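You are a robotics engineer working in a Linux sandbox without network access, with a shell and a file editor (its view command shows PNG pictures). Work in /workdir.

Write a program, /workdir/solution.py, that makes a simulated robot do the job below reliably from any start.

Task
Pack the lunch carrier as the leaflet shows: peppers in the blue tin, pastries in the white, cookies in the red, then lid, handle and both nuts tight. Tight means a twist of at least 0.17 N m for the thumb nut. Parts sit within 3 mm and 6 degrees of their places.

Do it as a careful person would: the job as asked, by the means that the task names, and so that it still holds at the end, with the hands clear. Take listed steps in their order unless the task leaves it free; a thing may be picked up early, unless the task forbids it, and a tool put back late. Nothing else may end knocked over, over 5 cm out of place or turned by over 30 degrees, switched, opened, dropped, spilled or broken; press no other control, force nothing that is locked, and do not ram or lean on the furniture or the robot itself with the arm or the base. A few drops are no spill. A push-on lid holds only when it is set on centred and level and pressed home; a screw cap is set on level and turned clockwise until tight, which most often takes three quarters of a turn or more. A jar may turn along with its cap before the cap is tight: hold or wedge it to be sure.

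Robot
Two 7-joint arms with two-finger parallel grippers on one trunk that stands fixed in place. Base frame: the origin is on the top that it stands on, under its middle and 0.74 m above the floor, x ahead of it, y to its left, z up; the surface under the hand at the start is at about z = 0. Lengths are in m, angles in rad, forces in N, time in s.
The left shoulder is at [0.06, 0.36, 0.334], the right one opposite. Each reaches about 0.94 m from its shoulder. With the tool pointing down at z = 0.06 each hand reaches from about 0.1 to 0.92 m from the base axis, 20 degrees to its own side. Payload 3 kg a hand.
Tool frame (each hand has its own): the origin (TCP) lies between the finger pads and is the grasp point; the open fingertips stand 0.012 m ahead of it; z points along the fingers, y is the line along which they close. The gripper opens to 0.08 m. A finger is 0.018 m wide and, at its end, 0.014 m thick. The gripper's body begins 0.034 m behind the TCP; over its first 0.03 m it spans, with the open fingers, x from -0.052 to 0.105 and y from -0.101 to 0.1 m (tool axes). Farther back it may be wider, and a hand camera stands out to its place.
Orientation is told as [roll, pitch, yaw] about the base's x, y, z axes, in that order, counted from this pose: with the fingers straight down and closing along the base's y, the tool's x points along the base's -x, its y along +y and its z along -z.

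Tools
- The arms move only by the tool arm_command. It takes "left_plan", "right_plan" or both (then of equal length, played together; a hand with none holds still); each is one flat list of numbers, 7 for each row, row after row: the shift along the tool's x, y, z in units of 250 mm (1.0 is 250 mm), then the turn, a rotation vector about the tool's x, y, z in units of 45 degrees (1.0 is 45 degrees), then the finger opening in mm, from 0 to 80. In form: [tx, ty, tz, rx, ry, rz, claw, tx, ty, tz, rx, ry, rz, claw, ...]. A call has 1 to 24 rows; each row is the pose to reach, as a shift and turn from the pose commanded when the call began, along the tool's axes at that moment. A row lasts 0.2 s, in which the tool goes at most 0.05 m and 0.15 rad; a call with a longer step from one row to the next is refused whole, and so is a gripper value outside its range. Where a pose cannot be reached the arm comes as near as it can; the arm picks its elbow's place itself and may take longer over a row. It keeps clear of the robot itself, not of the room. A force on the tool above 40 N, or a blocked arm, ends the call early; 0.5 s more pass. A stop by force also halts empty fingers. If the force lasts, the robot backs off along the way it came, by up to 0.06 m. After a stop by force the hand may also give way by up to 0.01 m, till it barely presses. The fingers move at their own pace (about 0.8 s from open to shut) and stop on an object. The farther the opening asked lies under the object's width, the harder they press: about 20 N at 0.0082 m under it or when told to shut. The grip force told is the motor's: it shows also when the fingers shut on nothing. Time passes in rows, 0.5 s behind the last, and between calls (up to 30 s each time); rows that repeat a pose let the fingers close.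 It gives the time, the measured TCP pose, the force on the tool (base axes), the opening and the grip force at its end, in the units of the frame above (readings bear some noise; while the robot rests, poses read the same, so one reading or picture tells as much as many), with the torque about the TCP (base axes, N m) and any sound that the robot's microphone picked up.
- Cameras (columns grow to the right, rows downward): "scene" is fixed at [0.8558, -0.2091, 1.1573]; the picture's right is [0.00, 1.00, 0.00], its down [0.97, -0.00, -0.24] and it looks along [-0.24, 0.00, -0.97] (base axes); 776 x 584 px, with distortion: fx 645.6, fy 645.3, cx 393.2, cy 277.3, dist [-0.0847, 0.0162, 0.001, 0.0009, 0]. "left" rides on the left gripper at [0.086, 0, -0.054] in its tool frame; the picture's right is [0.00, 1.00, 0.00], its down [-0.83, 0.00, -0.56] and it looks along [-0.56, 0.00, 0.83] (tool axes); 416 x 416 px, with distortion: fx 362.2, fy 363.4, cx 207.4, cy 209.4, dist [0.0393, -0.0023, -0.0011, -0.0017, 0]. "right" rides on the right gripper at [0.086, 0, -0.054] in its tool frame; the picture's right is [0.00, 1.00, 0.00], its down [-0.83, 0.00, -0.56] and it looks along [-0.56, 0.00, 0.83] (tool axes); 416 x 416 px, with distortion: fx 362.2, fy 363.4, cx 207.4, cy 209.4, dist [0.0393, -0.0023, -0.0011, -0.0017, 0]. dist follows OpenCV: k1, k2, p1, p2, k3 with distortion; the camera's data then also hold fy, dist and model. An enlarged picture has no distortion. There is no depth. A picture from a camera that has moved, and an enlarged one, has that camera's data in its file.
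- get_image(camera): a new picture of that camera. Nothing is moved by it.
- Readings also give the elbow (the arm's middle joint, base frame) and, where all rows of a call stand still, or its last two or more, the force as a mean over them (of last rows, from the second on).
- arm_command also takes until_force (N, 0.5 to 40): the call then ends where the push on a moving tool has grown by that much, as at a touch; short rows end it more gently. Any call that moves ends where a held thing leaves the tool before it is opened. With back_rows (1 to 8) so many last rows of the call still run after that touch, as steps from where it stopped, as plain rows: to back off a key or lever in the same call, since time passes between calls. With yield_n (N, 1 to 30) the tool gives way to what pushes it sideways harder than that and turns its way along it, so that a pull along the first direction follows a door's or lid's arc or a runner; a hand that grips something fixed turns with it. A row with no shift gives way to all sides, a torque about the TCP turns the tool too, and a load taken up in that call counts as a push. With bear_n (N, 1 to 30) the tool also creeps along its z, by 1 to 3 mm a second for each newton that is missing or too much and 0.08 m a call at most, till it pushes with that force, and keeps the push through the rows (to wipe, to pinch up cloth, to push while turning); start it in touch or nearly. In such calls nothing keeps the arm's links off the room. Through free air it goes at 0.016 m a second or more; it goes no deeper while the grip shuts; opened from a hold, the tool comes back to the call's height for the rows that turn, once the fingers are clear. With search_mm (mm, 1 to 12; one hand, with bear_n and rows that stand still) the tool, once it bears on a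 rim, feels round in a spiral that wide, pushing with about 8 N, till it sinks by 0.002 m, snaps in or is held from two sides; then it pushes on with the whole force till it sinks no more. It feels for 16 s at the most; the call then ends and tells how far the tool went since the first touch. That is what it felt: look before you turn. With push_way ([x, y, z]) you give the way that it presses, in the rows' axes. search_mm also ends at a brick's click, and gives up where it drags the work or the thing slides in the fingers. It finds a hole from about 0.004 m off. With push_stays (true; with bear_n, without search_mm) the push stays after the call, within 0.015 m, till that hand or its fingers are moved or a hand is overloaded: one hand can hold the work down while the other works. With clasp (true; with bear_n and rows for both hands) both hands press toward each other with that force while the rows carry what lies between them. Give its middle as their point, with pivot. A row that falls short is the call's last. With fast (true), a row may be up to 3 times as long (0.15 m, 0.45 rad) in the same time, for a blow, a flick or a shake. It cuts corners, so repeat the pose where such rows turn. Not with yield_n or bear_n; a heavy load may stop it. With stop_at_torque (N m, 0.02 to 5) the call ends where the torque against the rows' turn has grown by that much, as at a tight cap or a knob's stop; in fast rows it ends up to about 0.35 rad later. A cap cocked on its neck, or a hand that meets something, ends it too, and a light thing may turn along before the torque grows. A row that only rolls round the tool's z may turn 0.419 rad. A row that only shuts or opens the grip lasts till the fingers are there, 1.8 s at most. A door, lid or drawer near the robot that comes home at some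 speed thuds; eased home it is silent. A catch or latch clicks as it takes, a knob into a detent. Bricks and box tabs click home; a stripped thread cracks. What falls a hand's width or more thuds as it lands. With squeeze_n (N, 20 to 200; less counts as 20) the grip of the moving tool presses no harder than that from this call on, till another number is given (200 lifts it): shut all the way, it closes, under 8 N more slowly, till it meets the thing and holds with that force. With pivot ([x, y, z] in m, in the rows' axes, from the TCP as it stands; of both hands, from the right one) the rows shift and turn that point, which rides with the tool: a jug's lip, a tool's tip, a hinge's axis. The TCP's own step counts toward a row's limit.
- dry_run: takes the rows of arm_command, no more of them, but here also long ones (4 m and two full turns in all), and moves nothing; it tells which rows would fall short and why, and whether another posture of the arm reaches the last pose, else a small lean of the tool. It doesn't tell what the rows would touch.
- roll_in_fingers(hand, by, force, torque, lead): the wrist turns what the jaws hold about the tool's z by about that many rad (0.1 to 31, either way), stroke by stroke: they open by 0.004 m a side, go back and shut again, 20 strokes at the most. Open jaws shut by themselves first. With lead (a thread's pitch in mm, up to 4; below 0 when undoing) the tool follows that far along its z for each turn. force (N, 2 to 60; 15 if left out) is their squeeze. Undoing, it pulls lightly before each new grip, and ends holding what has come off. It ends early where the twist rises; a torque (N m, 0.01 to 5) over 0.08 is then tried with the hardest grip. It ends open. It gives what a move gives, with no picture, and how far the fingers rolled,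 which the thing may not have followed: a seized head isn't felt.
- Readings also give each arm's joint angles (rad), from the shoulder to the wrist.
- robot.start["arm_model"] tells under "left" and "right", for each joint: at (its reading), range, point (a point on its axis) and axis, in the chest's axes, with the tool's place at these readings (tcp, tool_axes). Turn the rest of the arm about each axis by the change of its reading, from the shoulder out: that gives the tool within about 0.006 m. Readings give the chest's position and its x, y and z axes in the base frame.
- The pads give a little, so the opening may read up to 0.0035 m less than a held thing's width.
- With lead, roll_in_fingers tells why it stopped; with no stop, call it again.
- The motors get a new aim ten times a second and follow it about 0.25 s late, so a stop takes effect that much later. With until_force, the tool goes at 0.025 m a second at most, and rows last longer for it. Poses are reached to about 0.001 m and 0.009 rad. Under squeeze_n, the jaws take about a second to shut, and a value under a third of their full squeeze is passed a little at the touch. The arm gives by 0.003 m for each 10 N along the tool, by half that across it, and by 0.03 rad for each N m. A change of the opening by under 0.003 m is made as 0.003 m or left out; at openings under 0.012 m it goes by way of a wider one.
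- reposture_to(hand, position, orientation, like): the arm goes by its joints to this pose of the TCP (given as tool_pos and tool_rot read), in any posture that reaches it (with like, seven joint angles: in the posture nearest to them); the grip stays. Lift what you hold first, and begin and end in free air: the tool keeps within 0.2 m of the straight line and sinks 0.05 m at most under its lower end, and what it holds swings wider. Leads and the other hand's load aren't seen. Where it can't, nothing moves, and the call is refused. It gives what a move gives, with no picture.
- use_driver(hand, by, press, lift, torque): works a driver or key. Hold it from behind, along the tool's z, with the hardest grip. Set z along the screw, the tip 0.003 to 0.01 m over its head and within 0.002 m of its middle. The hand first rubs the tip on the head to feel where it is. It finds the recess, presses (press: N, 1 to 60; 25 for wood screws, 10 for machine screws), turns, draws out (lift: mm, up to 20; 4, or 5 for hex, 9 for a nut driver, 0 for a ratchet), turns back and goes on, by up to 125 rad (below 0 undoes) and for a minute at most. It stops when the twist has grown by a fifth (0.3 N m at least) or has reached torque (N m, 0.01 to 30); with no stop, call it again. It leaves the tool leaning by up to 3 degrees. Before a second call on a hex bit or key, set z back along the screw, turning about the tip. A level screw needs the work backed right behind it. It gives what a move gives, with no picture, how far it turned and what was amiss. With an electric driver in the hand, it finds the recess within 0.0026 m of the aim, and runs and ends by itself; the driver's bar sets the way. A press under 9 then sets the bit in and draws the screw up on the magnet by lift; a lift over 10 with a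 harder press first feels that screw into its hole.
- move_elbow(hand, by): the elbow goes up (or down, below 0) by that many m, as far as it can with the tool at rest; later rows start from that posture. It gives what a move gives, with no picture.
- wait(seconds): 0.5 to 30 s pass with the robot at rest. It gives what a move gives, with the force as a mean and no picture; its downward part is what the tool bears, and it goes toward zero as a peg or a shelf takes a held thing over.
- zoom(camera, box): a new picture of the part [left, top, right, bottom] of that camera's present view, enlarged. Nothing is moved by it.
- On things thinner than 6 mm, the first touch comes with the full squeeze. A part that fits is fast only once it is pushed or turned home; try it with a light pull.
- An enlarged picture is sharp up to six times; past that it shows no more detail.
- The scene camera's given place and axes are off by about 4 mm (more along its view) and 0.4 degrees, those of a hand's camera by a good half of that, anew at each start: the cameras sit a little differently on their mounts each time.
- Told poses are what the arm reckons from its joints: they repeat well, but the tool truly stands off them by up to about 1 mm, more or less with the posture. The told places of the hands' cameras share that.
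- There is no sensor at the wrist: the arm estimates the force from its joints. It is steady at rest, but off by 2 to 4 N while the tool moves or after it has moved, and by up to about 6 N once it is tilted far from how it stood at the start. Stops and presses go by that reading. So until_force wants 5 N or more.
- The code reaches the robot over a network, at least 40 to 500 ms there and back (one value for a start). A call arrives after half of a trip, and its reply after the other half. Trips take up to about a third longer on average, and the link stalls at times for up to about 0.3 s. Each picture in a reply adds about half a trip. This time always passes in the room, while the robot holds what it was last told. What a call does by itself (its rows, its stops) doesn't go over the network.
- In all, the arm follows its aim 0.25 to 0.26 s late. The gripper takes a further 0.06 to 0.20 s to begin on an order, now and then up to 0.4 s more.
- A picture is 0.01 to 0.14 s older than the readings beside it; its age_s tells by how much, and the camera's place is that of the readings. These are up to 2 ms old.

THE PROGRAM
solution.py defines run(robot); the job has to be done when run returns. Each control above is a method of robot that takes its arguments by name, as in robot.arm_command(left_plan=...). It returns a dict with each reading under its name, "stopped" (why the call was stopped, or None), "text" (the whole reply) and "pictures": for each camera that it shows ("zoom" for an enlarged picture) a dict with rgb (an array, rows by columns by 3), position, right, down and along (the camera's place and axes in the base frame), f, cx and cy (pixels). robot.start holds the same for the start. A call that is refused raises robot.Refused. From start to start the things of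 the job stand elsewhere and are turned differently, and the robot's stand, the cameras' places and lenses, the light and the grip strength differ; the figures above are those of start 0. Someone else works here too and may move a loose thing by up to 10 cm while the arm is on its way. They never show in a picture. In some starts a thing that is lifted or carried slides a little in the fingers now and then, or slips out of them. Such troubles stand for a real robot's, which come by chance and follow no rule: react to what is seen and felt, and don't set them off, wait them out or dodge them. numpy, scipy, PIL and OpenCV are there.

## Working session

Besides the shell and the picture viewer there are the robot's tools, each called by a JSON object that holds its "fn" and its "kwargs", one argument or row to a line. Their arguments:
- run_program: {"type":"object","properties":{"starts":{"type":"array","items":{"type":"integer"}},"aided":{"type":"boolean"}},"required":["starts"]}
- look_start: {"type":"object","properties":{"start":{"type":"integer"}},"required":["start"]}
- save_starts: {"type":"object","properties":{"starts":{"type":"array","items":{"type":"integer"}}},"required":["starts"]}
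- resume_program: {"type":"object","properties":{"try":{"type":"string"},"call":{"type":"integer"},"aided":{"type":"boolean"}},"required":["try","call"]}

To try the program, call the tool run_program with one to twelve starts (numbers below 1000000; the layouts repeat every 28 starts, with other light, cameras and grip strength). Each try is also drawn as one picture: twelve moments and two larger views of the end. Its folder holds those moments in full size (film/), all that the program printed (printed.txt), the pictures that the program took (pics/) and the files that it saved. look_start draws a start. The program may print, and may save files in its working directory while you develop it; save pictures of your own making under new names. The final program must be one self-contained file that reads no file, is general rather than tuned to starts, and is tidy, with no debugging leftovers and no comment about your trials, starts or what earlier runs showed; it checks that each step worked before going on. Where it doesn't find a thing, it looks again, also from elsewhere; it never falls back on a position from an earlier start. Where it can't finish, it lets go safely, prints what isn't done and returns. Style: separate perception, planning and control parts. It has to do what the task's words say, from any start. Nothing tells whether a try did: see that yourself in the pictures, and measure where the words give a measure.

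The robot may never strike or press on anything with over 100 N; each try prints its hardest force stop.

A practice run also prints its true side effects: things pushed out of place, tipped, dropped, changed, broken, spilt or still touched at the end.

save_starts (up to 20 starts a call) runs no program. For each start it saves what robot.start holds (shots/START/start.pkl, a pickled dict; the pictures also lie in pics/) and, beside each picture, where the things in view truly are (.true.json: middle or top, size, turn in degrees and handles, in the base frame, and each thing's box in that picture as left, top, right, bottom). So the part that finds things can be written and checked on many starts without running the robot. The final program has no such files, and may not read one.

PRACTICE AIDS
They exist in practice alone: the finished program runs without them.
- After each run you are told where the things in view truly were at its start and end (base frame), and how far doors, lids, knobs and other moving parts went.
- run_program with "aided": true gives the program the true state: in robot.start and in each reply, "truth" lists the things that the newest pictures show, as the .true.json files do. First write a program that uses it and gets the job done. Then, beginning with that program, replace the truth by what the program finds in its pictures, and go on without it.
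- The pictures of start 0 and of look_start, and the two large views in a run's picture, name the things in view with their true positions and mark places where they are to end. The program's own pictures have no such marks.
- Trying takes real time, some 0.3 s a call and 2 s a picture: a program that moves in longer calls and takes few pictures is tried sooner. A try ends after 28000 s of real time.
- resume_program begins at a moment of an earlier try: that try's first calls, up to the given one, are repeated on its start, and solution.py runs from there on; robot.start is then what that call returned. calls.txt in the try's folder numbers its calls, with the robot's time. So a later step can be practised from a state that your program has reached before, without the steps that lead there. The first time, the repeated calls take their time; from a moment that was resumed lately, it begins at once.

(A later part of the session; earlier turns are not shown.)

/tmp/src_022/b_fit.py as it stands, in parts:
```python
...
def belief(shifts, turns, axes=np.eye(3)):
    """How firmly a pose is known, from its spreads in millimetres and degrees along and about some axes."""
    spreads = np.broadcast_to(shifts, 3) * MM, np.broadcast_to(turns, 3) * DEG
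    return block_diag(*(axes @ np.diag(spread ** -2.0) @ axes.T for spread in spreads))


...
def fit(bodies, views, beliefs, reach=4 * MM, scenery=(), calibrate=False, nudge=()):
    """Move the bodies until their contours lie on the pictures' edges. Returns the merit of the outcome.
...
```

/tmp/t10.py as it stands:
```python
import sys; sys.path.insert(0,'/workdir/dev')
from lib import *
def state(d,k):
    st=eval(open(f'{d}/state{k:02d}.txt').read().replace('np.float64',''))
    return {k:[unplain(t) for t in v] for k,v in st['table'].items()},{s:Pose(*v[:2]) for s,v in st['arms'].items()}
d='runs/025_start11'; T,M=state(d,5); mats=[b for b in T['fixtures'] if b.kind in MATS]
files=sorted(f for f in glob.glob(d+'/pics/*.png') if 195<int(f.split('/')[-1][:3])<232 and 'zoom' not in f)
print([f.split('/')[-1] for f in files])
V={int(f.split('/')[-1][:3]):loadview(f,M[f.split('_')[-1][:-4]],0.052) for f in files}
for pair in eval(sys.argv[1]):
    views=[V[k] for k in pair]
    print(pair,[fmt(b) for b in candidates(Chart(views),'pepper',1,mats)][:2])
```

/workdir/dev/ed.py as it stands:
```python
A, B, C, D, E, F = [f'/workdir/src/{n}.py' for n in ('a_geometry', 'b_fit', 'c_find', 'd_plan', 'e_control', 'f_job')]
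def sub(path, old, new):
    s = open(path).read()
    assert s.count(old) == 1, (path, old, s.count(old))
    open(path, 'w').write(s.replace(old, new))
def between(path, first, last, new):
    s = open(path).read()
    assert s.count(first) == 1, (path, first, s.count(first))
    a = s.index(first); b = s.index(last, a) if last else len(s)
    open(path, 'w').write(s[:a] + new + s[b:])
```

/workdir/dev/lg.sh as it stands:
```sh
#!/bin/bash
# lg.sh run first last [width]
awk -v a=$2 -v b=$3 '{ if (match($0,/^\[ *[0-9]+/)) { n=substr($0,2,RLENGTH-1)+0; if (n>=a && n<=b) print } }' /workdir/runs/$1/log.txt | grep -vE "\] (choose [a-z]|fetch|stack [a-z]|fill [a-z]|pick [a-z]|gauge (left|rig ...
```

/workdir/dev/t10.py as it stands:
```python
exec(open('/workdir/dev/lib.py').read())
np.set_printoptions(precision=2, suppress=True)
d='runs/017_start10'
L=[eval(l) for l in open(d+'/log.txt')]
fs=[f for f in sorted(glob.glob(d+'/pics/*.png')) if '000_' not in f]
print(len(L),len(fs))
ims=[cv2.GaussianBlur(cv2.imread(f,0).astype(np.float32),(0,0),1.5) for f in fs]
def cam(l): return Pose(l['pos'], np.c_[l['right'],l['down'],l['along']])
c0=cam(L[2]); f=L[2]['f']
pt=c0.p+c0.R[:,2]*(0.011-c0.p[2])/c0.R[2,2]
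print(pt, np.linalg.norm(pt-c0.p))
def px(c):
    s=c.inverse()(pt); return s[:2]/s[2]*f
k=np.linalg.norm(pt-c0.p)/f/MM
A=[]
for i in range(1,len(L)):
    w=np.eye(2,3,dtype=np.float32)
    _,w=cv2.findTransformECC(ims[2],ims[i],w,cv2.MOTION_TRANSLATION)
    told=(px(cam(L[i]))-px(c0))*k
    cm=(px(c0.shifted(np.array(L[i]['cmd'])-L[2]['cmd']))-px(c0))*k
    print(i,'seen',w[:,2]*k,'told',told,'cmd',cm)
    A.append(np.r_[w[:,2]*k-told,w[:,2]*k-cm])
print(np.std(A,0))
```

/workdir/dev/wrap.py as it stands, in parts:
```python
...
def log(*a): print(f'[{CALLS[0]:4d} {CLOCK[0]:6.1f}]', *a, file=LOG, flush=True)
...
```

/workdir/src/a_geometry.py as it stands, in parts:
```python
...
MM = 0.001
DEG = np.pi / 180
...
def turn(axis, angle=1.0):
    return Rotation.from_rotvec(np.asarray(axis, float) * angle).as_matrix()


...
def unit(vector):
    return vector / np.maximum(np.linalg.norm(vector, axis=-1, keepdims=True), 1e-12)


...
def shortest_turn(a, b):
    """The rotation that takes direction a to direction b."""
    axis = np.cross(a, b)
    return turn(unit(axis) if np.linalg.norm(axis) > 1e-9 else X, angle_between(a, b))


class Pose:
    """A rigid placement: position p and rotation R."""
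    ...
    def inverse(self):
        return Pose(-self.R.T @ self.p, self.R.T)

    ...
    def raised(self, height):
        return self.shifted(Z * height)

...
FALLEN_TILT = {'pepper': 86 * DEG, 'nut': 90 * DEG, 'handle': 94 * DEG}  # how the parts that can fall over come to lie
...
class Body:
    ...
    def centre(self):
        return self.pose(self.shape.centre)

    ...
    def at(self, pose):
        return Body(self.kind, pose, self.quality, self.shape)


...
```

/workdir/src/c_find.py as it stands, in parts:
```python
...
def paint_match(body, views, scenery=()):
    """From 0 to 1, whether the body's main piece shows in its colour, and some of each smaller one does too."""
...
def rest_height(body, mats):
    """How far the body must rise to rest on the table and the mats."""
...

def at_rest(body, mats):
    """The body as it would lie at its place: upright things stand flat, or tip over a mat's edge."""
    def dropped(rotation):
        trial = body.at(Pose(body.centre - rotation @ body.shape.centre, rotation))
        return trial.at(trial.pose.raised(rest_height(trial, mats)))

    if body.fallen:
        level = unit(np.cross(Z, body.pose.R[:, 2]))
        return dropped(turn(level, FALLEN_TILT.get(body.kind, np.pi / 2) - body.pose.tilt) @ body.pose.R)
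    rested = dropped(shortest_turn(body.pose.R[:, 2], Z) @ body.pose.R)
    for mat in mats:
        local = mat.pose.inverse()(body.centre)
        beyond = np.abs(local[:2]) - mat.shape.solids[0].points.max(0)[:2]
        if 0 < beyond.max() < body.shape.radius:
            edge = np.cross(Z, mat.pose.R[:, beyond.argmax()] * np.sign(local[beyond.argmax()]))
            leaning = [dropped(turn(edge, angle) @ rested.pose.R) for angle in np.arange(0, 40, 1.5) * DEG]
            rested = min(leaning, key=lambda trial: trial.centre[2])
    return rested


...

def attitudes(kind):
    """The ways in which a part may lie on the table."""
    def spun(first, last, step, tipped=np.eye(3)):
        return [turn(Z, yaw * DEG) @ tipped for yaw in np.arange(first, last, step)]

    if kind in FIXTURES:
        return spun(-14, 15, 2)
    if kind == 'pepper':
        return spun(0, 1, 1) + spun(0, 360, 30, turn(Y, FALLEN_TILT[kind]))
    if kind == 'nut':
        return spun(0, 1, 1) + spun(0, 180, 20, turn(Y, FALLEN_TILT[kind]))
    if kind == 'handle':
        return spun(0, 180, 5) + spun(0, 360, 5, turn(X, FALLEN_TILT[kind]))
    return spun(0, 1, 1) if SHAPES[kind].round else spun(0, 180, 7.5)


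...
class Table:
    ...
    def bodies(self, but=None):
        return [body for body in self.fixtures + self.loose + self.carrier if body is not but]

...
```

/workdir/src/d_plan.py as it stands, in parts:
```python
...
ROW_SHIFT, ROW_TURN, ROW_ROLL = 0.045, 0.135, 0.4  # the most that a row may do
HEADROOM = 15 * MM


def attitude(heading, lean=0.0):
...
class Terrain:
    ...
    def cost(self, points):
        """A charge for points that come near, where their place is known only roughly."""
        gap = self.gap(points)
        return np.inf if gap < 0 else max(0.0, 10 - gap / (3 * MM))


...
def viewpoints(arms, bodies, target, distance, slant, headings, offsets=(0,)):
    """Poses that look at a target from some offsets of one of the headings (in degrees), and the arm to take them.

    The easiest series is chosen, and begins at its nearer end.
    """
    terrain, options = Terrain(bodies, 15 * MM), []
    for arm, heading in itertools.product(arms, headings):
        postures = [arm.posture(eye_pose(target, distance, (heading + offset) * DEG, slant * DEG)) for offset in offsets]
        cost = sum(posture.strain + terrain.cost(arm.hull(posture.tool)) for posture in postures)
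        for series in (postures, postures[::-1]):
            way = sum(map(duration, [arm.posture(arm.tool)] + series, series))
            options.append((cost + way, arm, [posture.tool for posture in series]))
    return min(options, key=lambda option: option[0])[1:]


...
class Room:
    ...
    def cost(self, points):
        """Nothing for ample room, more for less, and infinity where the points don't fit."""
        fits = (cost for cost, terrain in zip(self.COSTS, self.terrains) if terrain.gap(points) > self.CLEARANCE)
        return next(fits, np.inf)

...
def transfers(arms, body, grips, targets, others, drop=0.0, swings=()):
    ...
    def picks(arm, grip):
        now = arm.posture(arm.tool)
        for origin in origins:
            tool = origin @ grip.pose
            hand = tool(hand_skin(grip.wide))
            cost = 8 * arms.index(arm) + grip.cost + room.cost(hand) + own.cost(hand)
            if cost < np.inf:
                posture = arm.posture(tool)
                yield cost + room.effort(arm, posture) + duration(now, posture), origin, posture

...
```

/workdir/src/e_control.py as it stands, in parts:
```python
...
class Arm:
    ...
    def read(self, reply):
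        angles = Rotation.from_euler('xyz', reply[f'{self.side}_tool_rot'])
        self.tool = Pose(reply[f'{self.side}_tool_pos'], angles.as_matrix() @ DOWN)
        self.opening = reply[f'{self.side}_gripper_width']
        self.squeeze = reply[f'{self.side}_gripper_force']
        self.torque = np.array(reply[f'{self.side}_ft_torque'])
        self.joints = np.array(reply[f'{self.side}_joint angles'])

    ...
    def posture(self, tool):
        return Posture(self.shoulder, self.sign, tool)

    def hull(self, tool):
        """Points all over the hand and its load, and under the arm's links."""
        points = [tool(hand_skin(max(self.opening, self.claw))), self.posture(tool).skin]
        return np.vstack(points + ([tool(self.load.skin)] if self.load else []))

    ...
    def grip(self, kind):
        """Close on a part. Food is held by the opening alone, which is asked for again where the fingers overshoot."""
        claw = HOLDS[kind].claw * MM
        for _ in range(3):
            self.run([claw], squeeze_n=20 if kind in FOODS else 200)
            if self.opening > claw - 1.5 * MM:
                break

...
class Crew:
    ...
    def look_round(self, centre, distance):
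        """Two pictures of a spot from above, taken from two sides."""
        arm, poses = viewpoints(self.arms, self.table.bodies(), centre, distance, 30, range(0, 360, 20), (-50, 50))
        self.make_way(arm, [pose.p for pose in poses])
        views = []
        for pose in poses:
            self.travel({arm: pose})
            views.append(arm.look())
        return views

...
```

```bash
cd /workdir && cat > /tmp/e1.py <<'EOF'
import sys; sys.path.insert(0,'/workdir/dev')
from ed import *
sub(D, '''    The easiest series is chosen, and begins at its nearer end.
''', '''    The easiest series is chosen, and begins at its nearer end. The first arm is preferred.
''')
sub(D, '''        cost = sum(posture.strain + terrain.cost(arm.hull(posture.tool)) for posture in postures)
''', '''        cost = SECOND_CHOICE * arms.index(arm)
        cost += sum(posture.strain + terrain.cost(arm.hull(posture.tool)) for posture in postures)
''')
sub(D, "HEADROOM = 15 * MM\n", "HEADROOM = 15 * MM\nSECOND_CHOICE = 8.0  # the charge, comparable to seconds, for using the arm that is less well placed\n")
sub(D, "cost = 8 * arms.index(arm) + grip.cost", "cost = SECOND_CHOICE * arms.index(arm) + grip.cost")
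sub(E, '''        arm, poses = viewpoints(self.arms, self.table.bodies(), centre, distance, 30, range(0, 360, 20), (-50, 50))
''', '''        arms = sorted(self.arms, key=lambda arm: np.linalg.norm(centre - arm.shoulder))
        arm, poses = viewpoints(arms, self.table.bodies(), centre, distance, 35, range(0, 360, 10), (-40, 40))
''')
between(C, 'def at_rest(body, mats):', 'def attitudes(kind):', '''def mat_edge(body, mats):
    """The direction of a mat's edge that the body may have tipped over; None if there is no such edge."""
    for mat in mats:
        local = mat.pose.inverse()(body.centre)
        beyond = np.abs(local[:2]) - mat.shape.solids[0].points.max(0)[:2]
        if 0 < beyond.max() < body.shape.radius:
            return np.cross(Z, mat.pose.R[:, beyond.argmax()] * np.sign(local[beyond.argmax()]))
    return None


def at_rest(body, mats):
    """The body as it would lie at its place: upright things stand flat, or tip over a mat's edge."""
    def dropped(rotation):
        trial = body.at(Pose(body.centre - rotation @ body.shape.centre, rotation))
        return trial.at(trial.pose.raised(rest_height(trial, mats)))

    if body.fallen:
        level = unit(np.cross(Z, body.pose.R[:, 2]))
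        return dropped(turn(level, FALLEN_TILT.get(body.kind, np.pi / 2) - body.pose.tilt) @ body.pose.R)
    upright, edge = shortest_turn(body.pose.R[:, 2], Z) @ body.pose.R, mat_edge(body, mats)
    leans = [np.eye(3)] if edge is None else [turn(edge, angle) for angle in np.arange(0, 40, 1.5) * DEG]
    return min((dropped(lean @ upright) for lean in leans), key=lambda trial: trial.centre[2])


def refit(body, views, mats, scenery=(), reach=6 * MM):
    """The body, fitted to the views as a thing that lies on the table or, with `mats` None, as high and as tilted
    as it is. Its quality covers edges and colours."""
    for span in (reach, 2.5 * MM):
        body = body.at(body.pose) if mats is None else at_rest(body, mats)
        flat = body.pose.tilt < 0.5 * DEG and mat_edge(body, mats or ()) is None
        sway = 0.02 if flat else min(8, 3 * MM / body.shape.radius / DEG)
        fit([body], views, [belief((20, 20, 0.05 + sway / 6), (sway, sway, 20))], span, scenery)
    body.quality *= paint_match(body, views, scenery)
    return body


''')
EOF
cat >> /tmp/t10.py <<'EOF'
EOF
sed -i 's/195<int/185<int/; s/<232/<236/' /tmp/t10.py; python3 /tmp/t10.py "[]"; python3 - <<'EOF'
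import json,glob
for f in sorted(glob.glob('/workdir/runs/025_start11/pics/*.json')):
    n=f.split('/')[-1]
    if n[:3].isdigit() and 185<int(n[:3])<240 and 'true' not in n: print(n,[round(x,3) for x in json.load(open(f))['position']])
EOF
```

```text
['191_left.png', '194_right.png', '197_right.png', '203_left.png', '206_right.png', '208_right.png', '214_left.png', '217_right.png', '220_right.png', '226_left.png', '229_right.png', '232_right.png']
191_left.json [0.412, 0.294, 0.174]
194_right.json [0.46, 0.163, 0.248]
197_right.json [0.529, 0.352, 0.248]
203_left.json [0.413, 0.292, 0.173]
206_right.json [0.459, 0.162, 0.248]
208_right.json [0.528, 0.351, 0.248]
214_left.json [0.415, 0.286, 0.169]
217_right.json [0.459, 0.162, 0.249]
220_right.json [0.528, 0.352, 0.248]
226_left.json [0.413, 0.293, 0.173]
229_right.json [0.459, 0.162, 0.248]
232_right.json [0.528, 0.351, 0.248]
238_left.json [0.412, 0.297, 0.173]
```

```bash
cd /workdir && python3 /tmp/t10.py "[(194,197),(206,208),(217,220),(229,232)]"; python3 /tmp/e1.py; python3 /tmp/t10.py "[(194,197),(206,208),(217,220),(229,232)]"; dev/lg.sh 025_start11 222 226 170;  sed -n '224,234p' runs/025_start11/calls.txt | cut -c1-100
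```

```text
['191_left.png', '194_right.png', '197_right.png', '203_left.png', '206_right.png', '208_right.png', '214_left.png', '217_right.png', '220_right.png', '226_left.png', '229_right.png', '232_right.png']
(194, 197) ['pepper p=[421.66 265.4   17.08] yaw=107.38 tilt=84.9 q=0.48']
(206, 208) ['pepper p=[420.29 265.36  16.63] yaw=103.99 tilt=83.0 q=0.51']
(217, 220) ['pepper p=[421.35 265.47  17.26] yaw=106.45 tilt=85.4 q=0.49']
(229, 232) ['pepper p=[422.15 265.87  16.68] yaw=108.35 tilt=83.8 q=0.50']
['191_left.png', '194_right.png', '197_right.png', '203_left.png', '206_right.png', '208_right.png', '214_left.png', '217_right.png', '220_right.png', '226_left.png', '229_right.png', '232_right.png']
(194, 197) ['pepper p=[416.11 278.77   0.81] yaw=-0.05 tilt=13.5 q=0.72']
(206, 208) ['pepper p=[415.99 278.69   0.78] yaw=0.01 tilt=13.7 q=0.72']
(217, 220) ['pepper p=[416.08 278.73   0.8 ] yaw=-0.10 tilt=13.6 q=0.72']
(229, 232) ['pepper p=[416.15 278.81   0.79] yaw=-0.11 tilt=13.6 q=0.72']
[ 222 559.7] fit030 pick | pepper p=[427.47 264.87 22.79] yaw=120.1 tilt=89.5 q=0.20 d=[ 1.31 -2.33 4.07] r=[-6.15 -3.58 0.94] slips [[0.0, -0.0, -1.0]] 
[ 222 559.7] inspect pepper
[ 223 562.7] arm {L: 5} l [416.4 335.7 186.9] h-90.1 F[-0.5 0.2 0.4] Tz-0.11 w51.6/0.0 
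[ 225 567.0] arm {L: 15} l [465.2 277. 186.6] h169.8 F[-2.2 2.2 -0.6] Tz-0.1 w51.6/0.1 
[ 226 567.0] inspect -> pepper p=[417.04 283.71 -0. ] yaw=-0.0 tilt=0.0 q=0.72 cpu 0.8
[ 226 567.0] pick -> False cpu 0.9
224 563.0 s get_image
225 567.0 s arm_command
226 567.3 s get_image
227 569.1 s dry_run
228 569.4 s dry_run
229 573.9 s arm_command
230 574.3 s get_image
231 577.3 s arm_command
232 578.8 s arm_command
233 580.0 s arm_command
234 580.4 s get_image
```

```bash
cd /workdir; dev/lg.sh 025_start22 228 246 240; cat runs/025_start22/printed.txt | tail -20
```

```text
[ 228 432.1] arm {L: 3} l [ 405.8 -225.3 217.6] h-119.5 F[ 0.2 -1. -1.2] Tz0.1 w42.2/0.1 
[ 230 435.7] arm {L: 12} l [ 402.9 -231.1 207.6] h165.3 F[-0.3 -1.7 1.5] Tz0.17 w42.2/0.1 
[ 231 435.7] fit049 confirm | cookie p=[ 403.26 -230.46 97.78] yaw=60.2 tilt=0.1 q=0.81 d=[ 0.9 0.03 -0.42] r=[ 0.03 -0.13 -0. ] | red tin p=[ 418.68 -202.49 92.2 ] yaw=15.1 tilt=0.0 q=0.80 d=[0.38 0.15 0. ] r=[ 0. 0. -0.04] slips [[-0.0, -
[ 231 435.7] confirm -> rel [-22.18 -22.97 6. ] want (-22.7, -22.7, 6.0) error 0.6 mm 0.0 deg cpu 2.0
[ 231 435.7] done packing a cookie
[ 231 435.7] ===== 12 packing a cookie
[ 233 435.7] choose -> left pick [424.6 204.58 24.5 ] h-45 lean 6 release [ 396.04 -189.5 114.7 ] h-30 lean 6 gripcost 0 cpu 0.8
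[ 234 444.8] arm {L: 23} l [424.5 205.4 70.6] h-45.0 F[-0.7 0.2 -0.1] Tz0.27 w53.3/0.2 
[ 235 444.8] fit050 pick | cookie p=[420.54 208.94 8. ] yaw=-45.0 tilt=0.0 q=0.89 d=[ 0.19 0.12 -0. ] r=[-0. 0. -0.] slips [[-0.0, 0.0, 0.3]] 
[ 236 448.0] arm {L: 3, U: 6.0} l [424.9 204.5 25.2] h-45.2 F[ 0.5 0.2 -1. ] Tz0.31 w53.3/0.0 
[ 237 449.8] arm {L: 1, sq: 20} l [425. 204.4 25.2] h-45.2 F[-0.4 1. -0.1] Tz0.27 w37.4/15.5 
[ 238 450.6] arm {L: 2} l [425.6 204. 26.3] h-45.1 F[-1.9 0.9 -1.5] Tz0.18 w37.4/0.0 ol passed its limit at 40 N (the readings are from after the stop); 
[ 238 450.6] MISHAP in pick the hand is held down
[ 238 450.6] take_stock
[ 239 450.6] fit051 holds | cookie p=[420.8 209.17 8.34] yaw=-44.9 tilt=3.1 q=0.18 d=[-0.91 0.87 -0.75] r=[-1.35 -2.36 0.07] slips [[0.3, -0.1, 0.2]] paint 0.95 cpu 0.1
[ 240 452.2] arm {L: 1} l [425.8 203.9 26.6] h-45.1 F[-1.8 1. -1.5] Tz0.18 w41.3/0.0 stops so far: 1, the hardest at 40 N
[ 241 454.0] arm {L: 5} l [426. 205.4 217.1] h-45.1 F[-0.5 1.7 -0.9] Tz0.09 w41.3/0.0 stops so far: 1, the hardest at 40 N
[ 241 454.0] survey
[ 242 459.0] arm {L: 20, R: 20} l [399.8 151.3 461.8] h-0.2 F[1.3 1.2 0.8] Tz0.29 w41.3/0.0 r [ 307.6 -420.1 484.6] h-0.1 F[ 3.9 -0.8 -3. ] Tz-0.09 w20.9/0.0 stops so far: 1, the hardest at 40 N
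[ 245 461.9] arm {L: 6, R: 6} l [561.2 251.1 356.6] h-0.1 F[-0.5 0.8 -3. ] Tz0.2 w41.3/0.1 r [ 521.1 -279.5 426.1] h-0.1 F[ 1.4 -2. -2.2] Tz-0.02 w20.9/0.0 stops so far: 1, the hardest at 40 N
While packing a cookie: the hand is held down.
While packing a cookie: the cookie is not where it was seen.
While packing a cookie: no cookie is to be seen.
While packing a cookie: no cookie is to be seen.
While packing a cookie: no cookie is to be seen.
While packing a cookie: no cookie is to be seen.
Not done: packing a cookie, packing a lid, packing a handle, packing a nut, packing a nut, running the second nut down, tightening the first nut, tightening the second nut.
[377 799] end
```

```bash
cd /workdir && cat > /tmp/g.py <<'EOF'
import re,glob
for f in sorted(glob.glob('/workdir/runs/02*/log.txt'))+sorted(glob.glob('/workdir/runs/01[4-9]*/log.txt')):
    L=open(f).read().splitlines(); kind=None; out=[]
    for i,l in enumerate(L):
        m=re.search(r'pick \| (\w+)',l)
        if m: kind=m.group(1)
        if "'squeeze_n': 20}" in l:
            w=re.search(r'w([\d.]+)/([\d.]+)',l); w2=re.search(r'w([\d.]+)/([\d.]+)',L[i+1])
            out.append(f"{(kind or '?')[:2]} {w.group(1)}/{w.group(2)}"+(f">{w2.group(1)}/{w2.group(2)}" if w2 and abs(float(w2.group(2))-float(w.group(2)))>1.5 else ''))
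    if out: print(f.split('/')[-2],' | '.join(out))
EOF
python3 /tmp/g.py
```

```text
022_start0 pe 37.8/5.5 | pe 37.7/5.0 | pe 37.7/6.0 | pe 37.7/5.8 | pe 37.5/5.3 | pe 37.7/5.3 | pe 37.7/6.0 | pe 37.6/5.8 | pa 47.5/1.8 | pa 47.6/1.1 | co 38.8/2.8 | co 38.8/4.1 | co 38.9/4.8 | co 38.8/4.3
022_start10 pe 37.1/7.6 | pe 37.1/7.5 | pe 37.1/8.0 | pe 37.2/7.7 | pa 46.9/2.4 | pa 47.5/2.0 | co 38.6/4.3 | co 38.2/4.5 | co 38.6/5.9 | co 37.9/3.5
022_start13 pe 36.3/13.9>36.7/10.4 | pe 36.5/11.8 | pe 36.4/13.7 | pe 36.4/14.0 | pa 46.5/1.7 | pa 45.9/2.1
022_start22 pe 37.0/9.5 | pe 37.0/10.2 | pe 37.0/9.6 | pe 37.2/9.2 | pa 46.3/1.5 | pa 46.3/1.3
025_start11 pe 37.5/8.3 | pe 37.5/7.4 | pe 37.5/7.9 | pe 37.8/8.0 | pe 37.5/9.0 | pe 37.5/7.4 | pa 47.3/1.4 | pa 47.8/1.0 | co 38.9/4.2 | co 38.6/3.9>36.7/0.1 | co 38.6/4.5 | co 38.6/4.3 | co 38.1/3.0
025_start13 pe 36.3/14.3>36.5/10.5 | pe 36.5/11.9 | pe 36.4/13.8 | pe 36.4/14.1 | pa 46.3/1.5 | pa 45.8/1.8 | co 37.9/11.5>37.9/9.0 | co 38.2/10.8 | co 38.1/11.4 | co 38.4/11.2
025_start14 pe 37.5/7.5 | pe 37.2/6.7 | pe 37.5/7.9 | pe 37.5/6.6 | pe 37.7/7.7 | pe 37.7/6.6 | pa 47.0/1.1 | pa 44.9/3.0>47.5/0.8 | pa 47.5/0.8 | co 38.9/4.6 | co 38.6/4.7 | co 38.5/4.8 | co 39.1/3.6
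025_start22 pe 37.0/9.5 | pe 37.0/9.7 | pe 37.0/10.1 | pe 37.2/10.1 | pa 46.1/1.3 | pa 46.3/1.0 | co 38.4/4.9 | co 38.2/4.8 | co 37.4/15.5>37.4/0.0 | co 38.4/7.6
014_start10 pe 37.1/7.6 | pe 37.3/7.5 | pe 37.1/7.4 | pe 37.0/8.8
014_start25 pe 37.0/11.4 | pe 37.0/13.0 | pe 37.0/12.6
014_start26 pe 37.0/13.5 | pe 37.0/12.3 | pe 37.0/9.8 | pe 37.0/10.2
018_start0 pe 37.8/6.2 | pe 37.7/5.5 | pe 37.8/6.3 | pe 37.8/5.7 | pe 37.7/6.1 | pe 37.8/6.1 | pe 38.0/6.1 | pe 37.7/5.6 | pe 37.8/6.1
018_start10 pe 37.1/7.5 | pe 37.0/7.4 | pe 37.1/7.5 | pe 37.2/7.3 | pa 46.8/1.8 | pa 47.5/1.8 | co 38.4/4.2 | co 38.4/6.2 | co 38.2/5.4 | co 37.9/8.8>38.2/4.6
018_start20 pe 37.3/8.6 | pe 37.3/8.2 | pe 37.3/7.5 | pe 37.5/6.4 | pa 47.6/1.1 | pa 47.4/1.6 | co 38.4/3.7 | co 38.4/6.1 | co 38.4/2.5 | co 37.7/9.2>38.0/2.8
018_start26 pe 37.0/9.7 | pe 37.0/10.1 | pe 36.9/11.8 | pe 37.0/9.9 | pa 46.4/0.2 | pa 46.5/2.6 | co 38.6/7.7 | co 38.6/5.7 | co 38.6/5.9 | co 38.8/5.6>38.6/8.7
```

```bash
cd /workdir && ls runs/011_start0 runs/012_start2 | grep -v pics; for d in runs/010_start0 runs/011_start0 runs/011_start10 runs/012_start2; do echo "== $d"; cat $d/printed.txt | cut -c1-220 | head -70; done
```

```text
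runs/011_start0:
calls.txt
film
film.png
printed.txt
solution.py

runs/012_start2:
calls.txt
film
film.png
printed.txt
solution.py
== runs/010_start0
left mount [0.4197 2.6644 0.9896] [0.1899 0.0519 0.0017] frame p=[ 471.56 -182.17   -0.01] yaw=15.70 tilt=0.1 q=0.65 [array([0.4708, 0.0099]), array([-0.1502, -0.0981]), array([-0.2944,  0.291 ])]
nut p=[583.03 137.17   8.77] yaw=-0.06 tilt=0.1 q=0.84
grip 0.0398 0.0
nut p=[581.62 135.86   9.74] yaw=-2.28 tilt=0.1 q=0.87
grip 0.0227 20.3
in hand [-0.2697  0.5084 14.991 ] nut p=[ 539.24 -162.61  172.41] yaw=0.00 tilt=0.6 q=0.89
touch [ 539.9 -162.7  175.1] [ 538.7202 -163.0504  165.065 ] [4.2 1.4 2.2] stopped in row 2 (left hand): the force on the tool changed by as much as was asked; the commanded pose now lies on the row's line, as far along 
roll 50.4 [ 538.8 -162.4  174.5] 154.58415636605523 0.0357 [ 1.2 -0.5  1.7] [-0.31 -0.17  0.05] None ['fingers rolled: 6.999', 'strokes: 3']
roll 118.8 [ 545.5 -167.1  169. ] 94.7127597239528 0.0357 [0.3 0.1 0.4] [-0.37 -0.1   0.05] None ['fingers rolled: 19.897', 'strokes: 7']
== runs/011_start0
pastry 0 A46: 46.9/1.5 46.7/1.6 | B46: 46.4/1.4 46.4/1.6 | C46: 46.5/1.6 46.4/1.7 | A46: 47.2/1.3 46.2/0.1['stopped in row 3 (left hand): the held thing left the tool; the commanded pose is now the measured one'] | B46: 
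cookie 0 A38.5: 39.2/0.9 39.2/1.4 | B38.5: 39.0/1.5 39.2/1.3 | C38.5: 39.0/2.4 39.2/1.8 | A37: 38.9/3.8 39.0/3.3 | B37: 38.9/3.5 38.9/3.9 | C37: 38.8/3.4 38.9/4.0 | A0: 38.1/20.2 38.1/20.0
cookie 1 A0: 17.3/20.4 17.3/19.9['heard: crash', 'stops so far: 1, the hardest at 40 N', 'stopped in row 3 (left hand): the force on the tool passed its limit at 40 N (the readings are from after the stop); the commanded
pepper 0 A37.5: 38.7/3.3 38.8/3.0['stops so far: 1, the hardest at 40 N', 'stops so far: 1, the hardest at 40 N'] | B37.5: 38.9/2.7 39.0/2.6['stops so far: 1, the hardest at 40 N', 'stops so far: 1, the hardest at 40 N']
== runs/011_start10
pastry 0 C46: 46.6/1.9 46.4/1.6 | A46: 47.0/2.9 46.6/1.8 | B46: 45.4/2.9 45.4/2.6['stopped in row 3 (left hand): the held thing left the tool; the commanded pose is now the measured one'] | C46: 40.9/11.3 46.2/0.0['stopp
pastry 1 A47.5: 46.4/18.4 48.1/1.9 | B47.5: 46.7/1.6 46.7/1.5['stopped in row 4 (left hand): the held thing left the tool; the commanded pose is now the measured one'] | C47.5: 47.6/1.1 47.8/1.1 | A47.5: 41.8/8.3 48.0/0.
cookie 0 C38.5: 38.2/21.2 38.2/21.5['stopped in row 7 (left hand): the held thing left the tool; the commanded pose is now the measured one'] | A38.5: 39.1/1.6 39.1/2.7 | B38.5: 39.2/3.0 39.2/2.5 | A37: 38.8/5.9 38.8/6.1
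pepper 0 A37.5: 38.4/2.8 38.4/2.7 | B37.5: 38.5/3.2 38.5/2.2 | C37.5: 36.0/18.6 36.0/19.0['stopped in row 7 (left hand): the held thing left the tool; the commanded pose is now the measured one'] | A35: 37.2/7.7 37.2/7.5
== runs/012_start2
37 37.1/0 37.1/0 37.1/0>0 36.7/0 36.7/0 36.7/0>0 36.7/0 36.7/0 37.1/0>0 37.1/0 37.1/0 37.1/0>0
36 38.5/11 38.5/11 38.5/12>11 38.5/11 38.5/11 38.5/12>12 38.5/12 38.5/12 38.5/12>12 38.5/11 38.5/12 38.5/11>12
34.5 38.5/16 38.5/15 38.5/15>15 38.5/14 38.5/16 38.5/15>15 38.5/14 38.5/15 38.5/15>15
0 0.0/0LCRASH
```

```bash
cd /workdir && tail -45 runs/011_start10/solution.py; for d in runs/011_start*; do echo "== $d"; sed -E "s/\['stop[^]]*left the tool[^]]*\]/ L/g; s/\[[^]]*\]//g" $d/printed.txt | cut -c1-420; done;  tail -32 runs/012_start2/solution.py; for d in runs/012_start*; do echo "== $d"; cat $d/printed.txt | cut -c1-220; done
```

```text
    print(A.side, 'mount', A.mount.p / MM, turn_vector(A.mount.R) / DEG, fmt(frame), [v.slip for v in views])


def extra(r):
    return [l for l in r['text'].splitlines() if not l.startswith(('left', 'right', 'chest', 'time'))]
def approach(L, item, h, w, heading=-30):
    g = Pose(item.pose.p + Z * h * MM, attitude(heading * DEG, 0))
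    pre = g.shifted(Z * 0.06)
    L.run(straight(L.tool, Pose((*L.tool.p[:2], max(L.tool.p[2], 0.1)), L.tool.R), Pose((*pre.p[:2], 0.1), g.R), g.shifted(Z * 0.03)) + [g, g], claw=(w + 16) * MM)
HW = {'pepper': (33, 39.2), 'cookie': (15.5, 40), 'pastry': (18, 50)}

def exp_var(robot, L, R, bodies, plan):
    R.run(straight(R.tool, Pose((0.5, -0.55, 0.3), DOWN)))
    L.run(straight(L.tool, Pose((0.55, 0.15, 0.25), DOWN)), squeeze_n=20)
    for food, n, trials in plan:
        item = [b for b in bodies if b.kind == food][n]
        h, w = HW[food]
        approach(L, item, h, w)
        home = L.tool
        out = []
        for t in trials.split():
            how, a = t[0], float(t[1:])
            if how == 'A': r = L.run([a * MM])
            if how == 'B': r = L.run([L.tool.shifted(Z * 0.0002 * k) for k in (1, 2, 3, 4)], claw=a * MM)
            if how == 'C':
                rows = [L.plan([L.tool.shifted(Z * 0.0002 * k)], claw=(a + d) * MM)[0] for k, d in enumerate((12, 8, 4, 4, 0, 0, 0), 1)]
                r = robot.arm_command(left_plan=np.ravel(rows).tolist()); L.read(r); L.claw = a * MM
            rec = f'{t}: {L.opening/MM:.1f}/{L.squeeze}'
            ex = extra(r)
            r = L.run([L.tool.shifted(Z * 0.01), L.tool.shifted(Z * 0.01), home])
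            rec += f' {L.opening/MM:.1f}/{L.squeeze}' + (str(ex + extra(r)) if ex + extra(r) else '')
            out.append(rec)
            L.run([(w + 14) * MM] * 2)
            if 'crash' in rec: break
        print(food, n, ' | '.join(out))

def run(robot):
    L, R = Arm(robot, 'left'), Arm(robot, 'right'); L.other, R.other = R, L
    bodies = truth_bodies(robot.start['truth'])
    key = round(robot.start['left_tool_pos'][0], 3)
    exp_var(robot, L, R, bodies, WHICH[min(WHICH, key=lambda k: abs(k - key))])
WHICH = {0.6325: [('pastry', 0, 'A46 B46 C46 A46 B46 C46 A44 B44 C44'), ('cookie', 0, 'A38.5 B38.5 C38.5 A37 B37 C37 A0'), ('cookie', 1, 'A0 A0 A0 A38.5 A38.5 A38'), ('pepper', 0, 'A37.5 B37.5 C37.5 A35')],
  0.5474: [('pastry', 0, 'B46 C46 A46 B46 C46 A46 B44 C44 A44'), ('cookie', 0, 'B38.5 C38.5 A38.5 A37 B37 C37 A0'), ('cookie', 1, 'A0 A0 A0 A38.5 A38.5 A38'), ('pepper', 0, 'A37.5 B37.5 C37.5 A35')],
  0.4833: [('pastry', 0, 'C46 A46 B46 C46 A46 B46 C44 A44 B44'), ('pastry', 1, 'A47.5 B47.5 C47.5 A47.5 B47.5 C47.5'), ('cookie', 0, 'C38.5 A38.5 B38.5 A37 B37 C37 A0'), ('pepper', 0, 'A37.5 B37.5 C37.5 A35')],
  0.5091: [('pastry', 0, 'A44 B44 C44 A44 B44 C44 A46 B46 C46'), ('pastry', 1, 'A47.5 B47.5 C47.5 A47.5 B47.5 C47.5'), ('cookie', 0, 'A0 A0 A38 B38 C38 A38 B38 C38'), ('pepper', 0, 'A37.5 B37.5 C37.5 A35')]}
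== runs/011_start0
pastry 0 A46: 46.9/1.5 46.7/1.6 | B46: 46.4/1.4 46.4/1.6 | C46: 46.5/1.6 46.4/1.7 | A46: 47.2/1.3 46.2/0.1 L | B46: 46.1/0.9 46.7/1.7 L | C46: 46.3/1.6 46.2/0.9 | A44: 44.9/2.4 44.9/2.8 | B44: 44.9/2.2 44.9/2.6 | C44: 44.7/2.5 44.7/2.4
cookie 0 A38.5: 39.2/0.9 39.2/1.4 | B38.5: 39.0/1.5 39.2/1.3 | C38.5: 39.0/2.4 39.2/1.8 | A37: 38.9/3.8 39.0/3.3 | B37: 38.9/3.5 38.9/3.9 | C37: 38.8/3.4 38.9/4.0 | A0: 38.1/20.2 38.1/20.0
cookie 1 A0: 17.3/20.4 17.3/19.9
pepper 0 A37.5: 38.7/3.3 38.8/3.0 | B37.5: 38.9/2.7 39.0/2.6 | C37.5: 36.4/17.3 36.4/16.6 L | A35: 37.7/6.8 37.8/7.0
== runs/011_start10
pastry 0 C46: 46.6/1.9 46.4/1.6 | A46: 47.0/2.9 46.6/1.8 | B46: 45.4/2.9 45.4/2.6 L | C46: 40.9/11.3 46.2/0.0 L | A46: 46.7/1.3 46.6/1.9 | B46: 46.6/1.6 46.6/1.5 | C44: 39.8/12.9 44.3/4.0 L | A44: 40.1/13.0 45.0/2.7 L | B44: 44.9/2.5 44.9/3.1
pastry 1 A47.5: 46.4/18.4 48.1/1.9 | B47.5: 46.7/1.6 46.7/1.5 L | C47.5: 47.6/1.1 47.8/1.1 | A47.5: 41.8/8.3 48.0/0.7 L | B47.5: 47.0/1.6 47.0/1.6 L | C47.5: 41.8/8.5 48.0/1.3 L
cookie 0 C38.5: 38.2/21.2 38.2/21.5 L | A38.5: 39.1/1.6 39.1/2.7 | B38.5: 39.2/3.0 39.2/2.5 | A37: 38.8/5.9 38.8/6.1 | B37: 38.8/6.1 38.8/6.4 | C37: 38.8/4.4 38.6/5.7 | A0: 38.2/17.5 38.2/18.1
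pepper 0 A37.5: 38.4/2.8 38.4/2.7 | B37.5: 38.5/3.2 38.5/2.2 | C37.5: 36.0/18.6 36.0/19.0 L | A35: 37.2/7.7 37.2/7.5
== runs/011_start2
pastry 0 A44: 44.3/3.7 44.3/3.5 L | B44: 39.6/12.6 39.6/13.2 L | C44: 43.6/2.9 43.9/3.7 L | A44: 42.8/4.9 42.8/5.2 L | B44: 44.6/2.5 44.6/2.8 | C44: 42.1/19.4 42.5/18.4 L | A46: 40.7/10.5 46.4/0.2 L | B46: 40.7/11.2 43.9/16.6 L | C46: 40.7/10.4 55.8/0.4 L
pastry 1 A47.5: 47.9/1.4 47.5/1.0 | B47.5: 46.8/1.5 46.8/1.5 L | C47.5: 46.8/2.3 46.8/1.8 L | A47.5: 46.8/1.9 46.8/1.6 L | B47.5: 46.8/2.0 46.8/1.4 L | C47.5: 46.8/1.8 46.8/1.7 L
cookie 0 A0: 38.2/19.1 38.2/19.1 | A0: 38.2/18.4 38.2/18.1 | A38: 38.9/6.4 38.9/3.0 | B38: 38.9/3.4 38.9/3.5 | C38: 38.9/2.3 38.9/2.3 | A38: 38.5/9.0 38.9/3.4 | B38: 38.9/2.9 38.9/3.6 | C38: 38.9/3.2 38.9/3.2
pepper 0 A37.5: 38.5/3.0 38.5/2.7 | B37.5: 36.4/20.4 36.0/20.5 L | C37.5: 38.5/3.4 38.5/3.0 | A35: 37.4/8.2 37.4/8.7
== runs/011_start8
pastry 0 B46: 44.5/2.5 44.6/2.1 L | C46: 45.8/1.4 45.8/1.6 L | A46: 44.8/1.7 44.8/2.5 L | B46: 44.5/2.4 44.6/2.5 L | C46: 45.8/1.4 46.0/1.7 L | A46: 44.8/1.6 44.8/1.4 L | B44: 42.8/4.0 43.0/4.2 L | C44: 42.7/4.5 42.7/4.1 | A44: 43.4/3.3 43.4/3.6 L
cookie 0 B38.5: 38.8/0.1 38.8/0.0
cookie 1 A0: 38.3/19.0 38.3/19.0 | A0: 38.2/20.3 38.2/20.0 | A0: 38.2/20.2 38.2/19.7 | A38.5: 31.3/3.8 38.8/0.0
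pepper 0 A37.5: 37.8/5.9 37.4/5.5 L | B37.5: 38.6/0.0 38.6/0.5 | C37.5: 37.6/0.1 34.9/28.2 | A35: 36.1/10.7 36.0/11.2

def extra(r):
    return [l for l in r['text'].splitlines() if not l.startswith(('left', 'right', 'chest', 'time'))]
def approach(L, item, h, w, heading=-30):
    g = Pose(item.pose.p + Z * h * MM, attitude(heading * DEG, 0))
    pre = g.shifted(Z * 0.06)
    L.run(straight(L.tool, Pose((*L.tool.p[:2], max(L.tool.p[2], 0.1)), L.tool.R), Pose((*pre.p[:2], 0.1), g.R), g.shifted(Z * 0.03)) + [g, g], claw=(w + 16) * MM)
HW = {'pepper': (33, 39.2), 'cookie': (15.5, 40), 'pastry': (18, 50)}


def exp_var(robot, L, R, bodies, plan):
    R.run(straight(R.tool, Pose((0.5, -0.55, 0.3), DOWN)))
    L.run(straight(L.tool, Pose((0.55, 0.15, 0.25), DOWN)), squeeze_n=20)
    items = [b for b in bodies if b.kind == 'cookie']
    for item, (a, n) in zip(items, plan):
        approach(L, item, 15.5, 40, heading=-90)
        v = L.look(item.centre, 0.04)
        out = []
        for k in range(n):
            r = L.run([a * MM])
            rec = f'{L.opening/MM:.1f}/{L.squeeze:.0f}'
            ex = extra(r)
            if k % 3 == 2:
                r = L.run([L.tool.shifted(Z * 0.002), L.tool]); ex += extra(r); rec += f'>{L.squeeze:.0f}'
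            out.append(rec + ('L' if 'left the' in str(ex) else '') + ('CRASH' if 'crash' in str(ex) else ''))
            L.run([0.052])
            if 'CRASH' in out[-1]: break
        print(a, ' '.join(out))

def run(robot):
    L, R = Arm(robot, 'left'), Arm(robot, 'right'); L.other, R.other = R, L
    exp_var(robot, L, R, truth_bodies(robot.start['truth']), [(37, 12), (36, 12), (34.5, 9), (0, 9)])
== runs/012_start12
37 38.6/6 38.6/7 38.6/8>8 38.5/7 38.5/9 38.9/6>6 38.6/7 38.9/5 38.9/7>7 38.6/7 38.6/8 38.7/7>8
36 38.5/10 38.5/11 38.5/11>11 38.5/10 38.5/11 38.5/11>11 38.5/11 38.5/12 38.5/11>11 38.5/11 38.6/10 38.5/11>11
34.5 38.1/17 38.1/16 38.1/16>16 38.0/17 38.0/16 38.0/16>15 38.0/15 38.0/15 38.0/16>16
== runs/012_start16
37 38.6/11 38.9/8 38.6/12>12 38.6/12 38.6/12 38.9/7>7 38.6/11 38.6/11 38.9/9>8 38.6/12 38.6/12 38.6/12>12
36 38.4/16 38.4/16 38.4/16>16 38.4/15 38.6/14 38.4/16>16 38.6/14 38.4/16 38.6/14>14 38.4/16 38.4/16 38.6/14>15
34.5 33.3/0LCRASH
0 0.0/32 0.0/32 0.0/0>0 0.0/0 0.8/0 0.8/0>0 0.3/0 0.6/0 0.0/0>0
== runs/012_start2
37 37.1/0 37.1/0 37.1/0>0 36.7/0 36.7/0 36.7/0>0 36.7/0 36.7/0 37.1/0>0 37.1/0 37.1/0 37.1/0>0
36 38.5/11 38.5/11 38.5/12>11 38.5/11 38.5/11 38.5/12>12 38.5/12 38.5/12 38.5/12>12 38.5/11 38.5/12 38.5/11>12
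34.5 38.5/16 38.5/15 38.5/15>15 38.5/14 38.5/16 38.5/15>15 38.5/14 38.5/15 38.5/15>15
0 0.0/0LCRASH
== runs/012_start8
37 38.6/11 38.6/12 38.6/11>12 38.6/11 38.6/12 38.6/12>12 38.6/12 38.6/12 38.6/11>11 38.6/12 38.6/11 38.6/11>11
36 37.0/5 34.9/3LCRASH
34.5 33.7/0LCRASH
0 0.0/11 0.0/32 0.0/0>0 0.0/24 0.0/31 0.0/0>0 0.0/32 0.0/32 0.2/0>0
```

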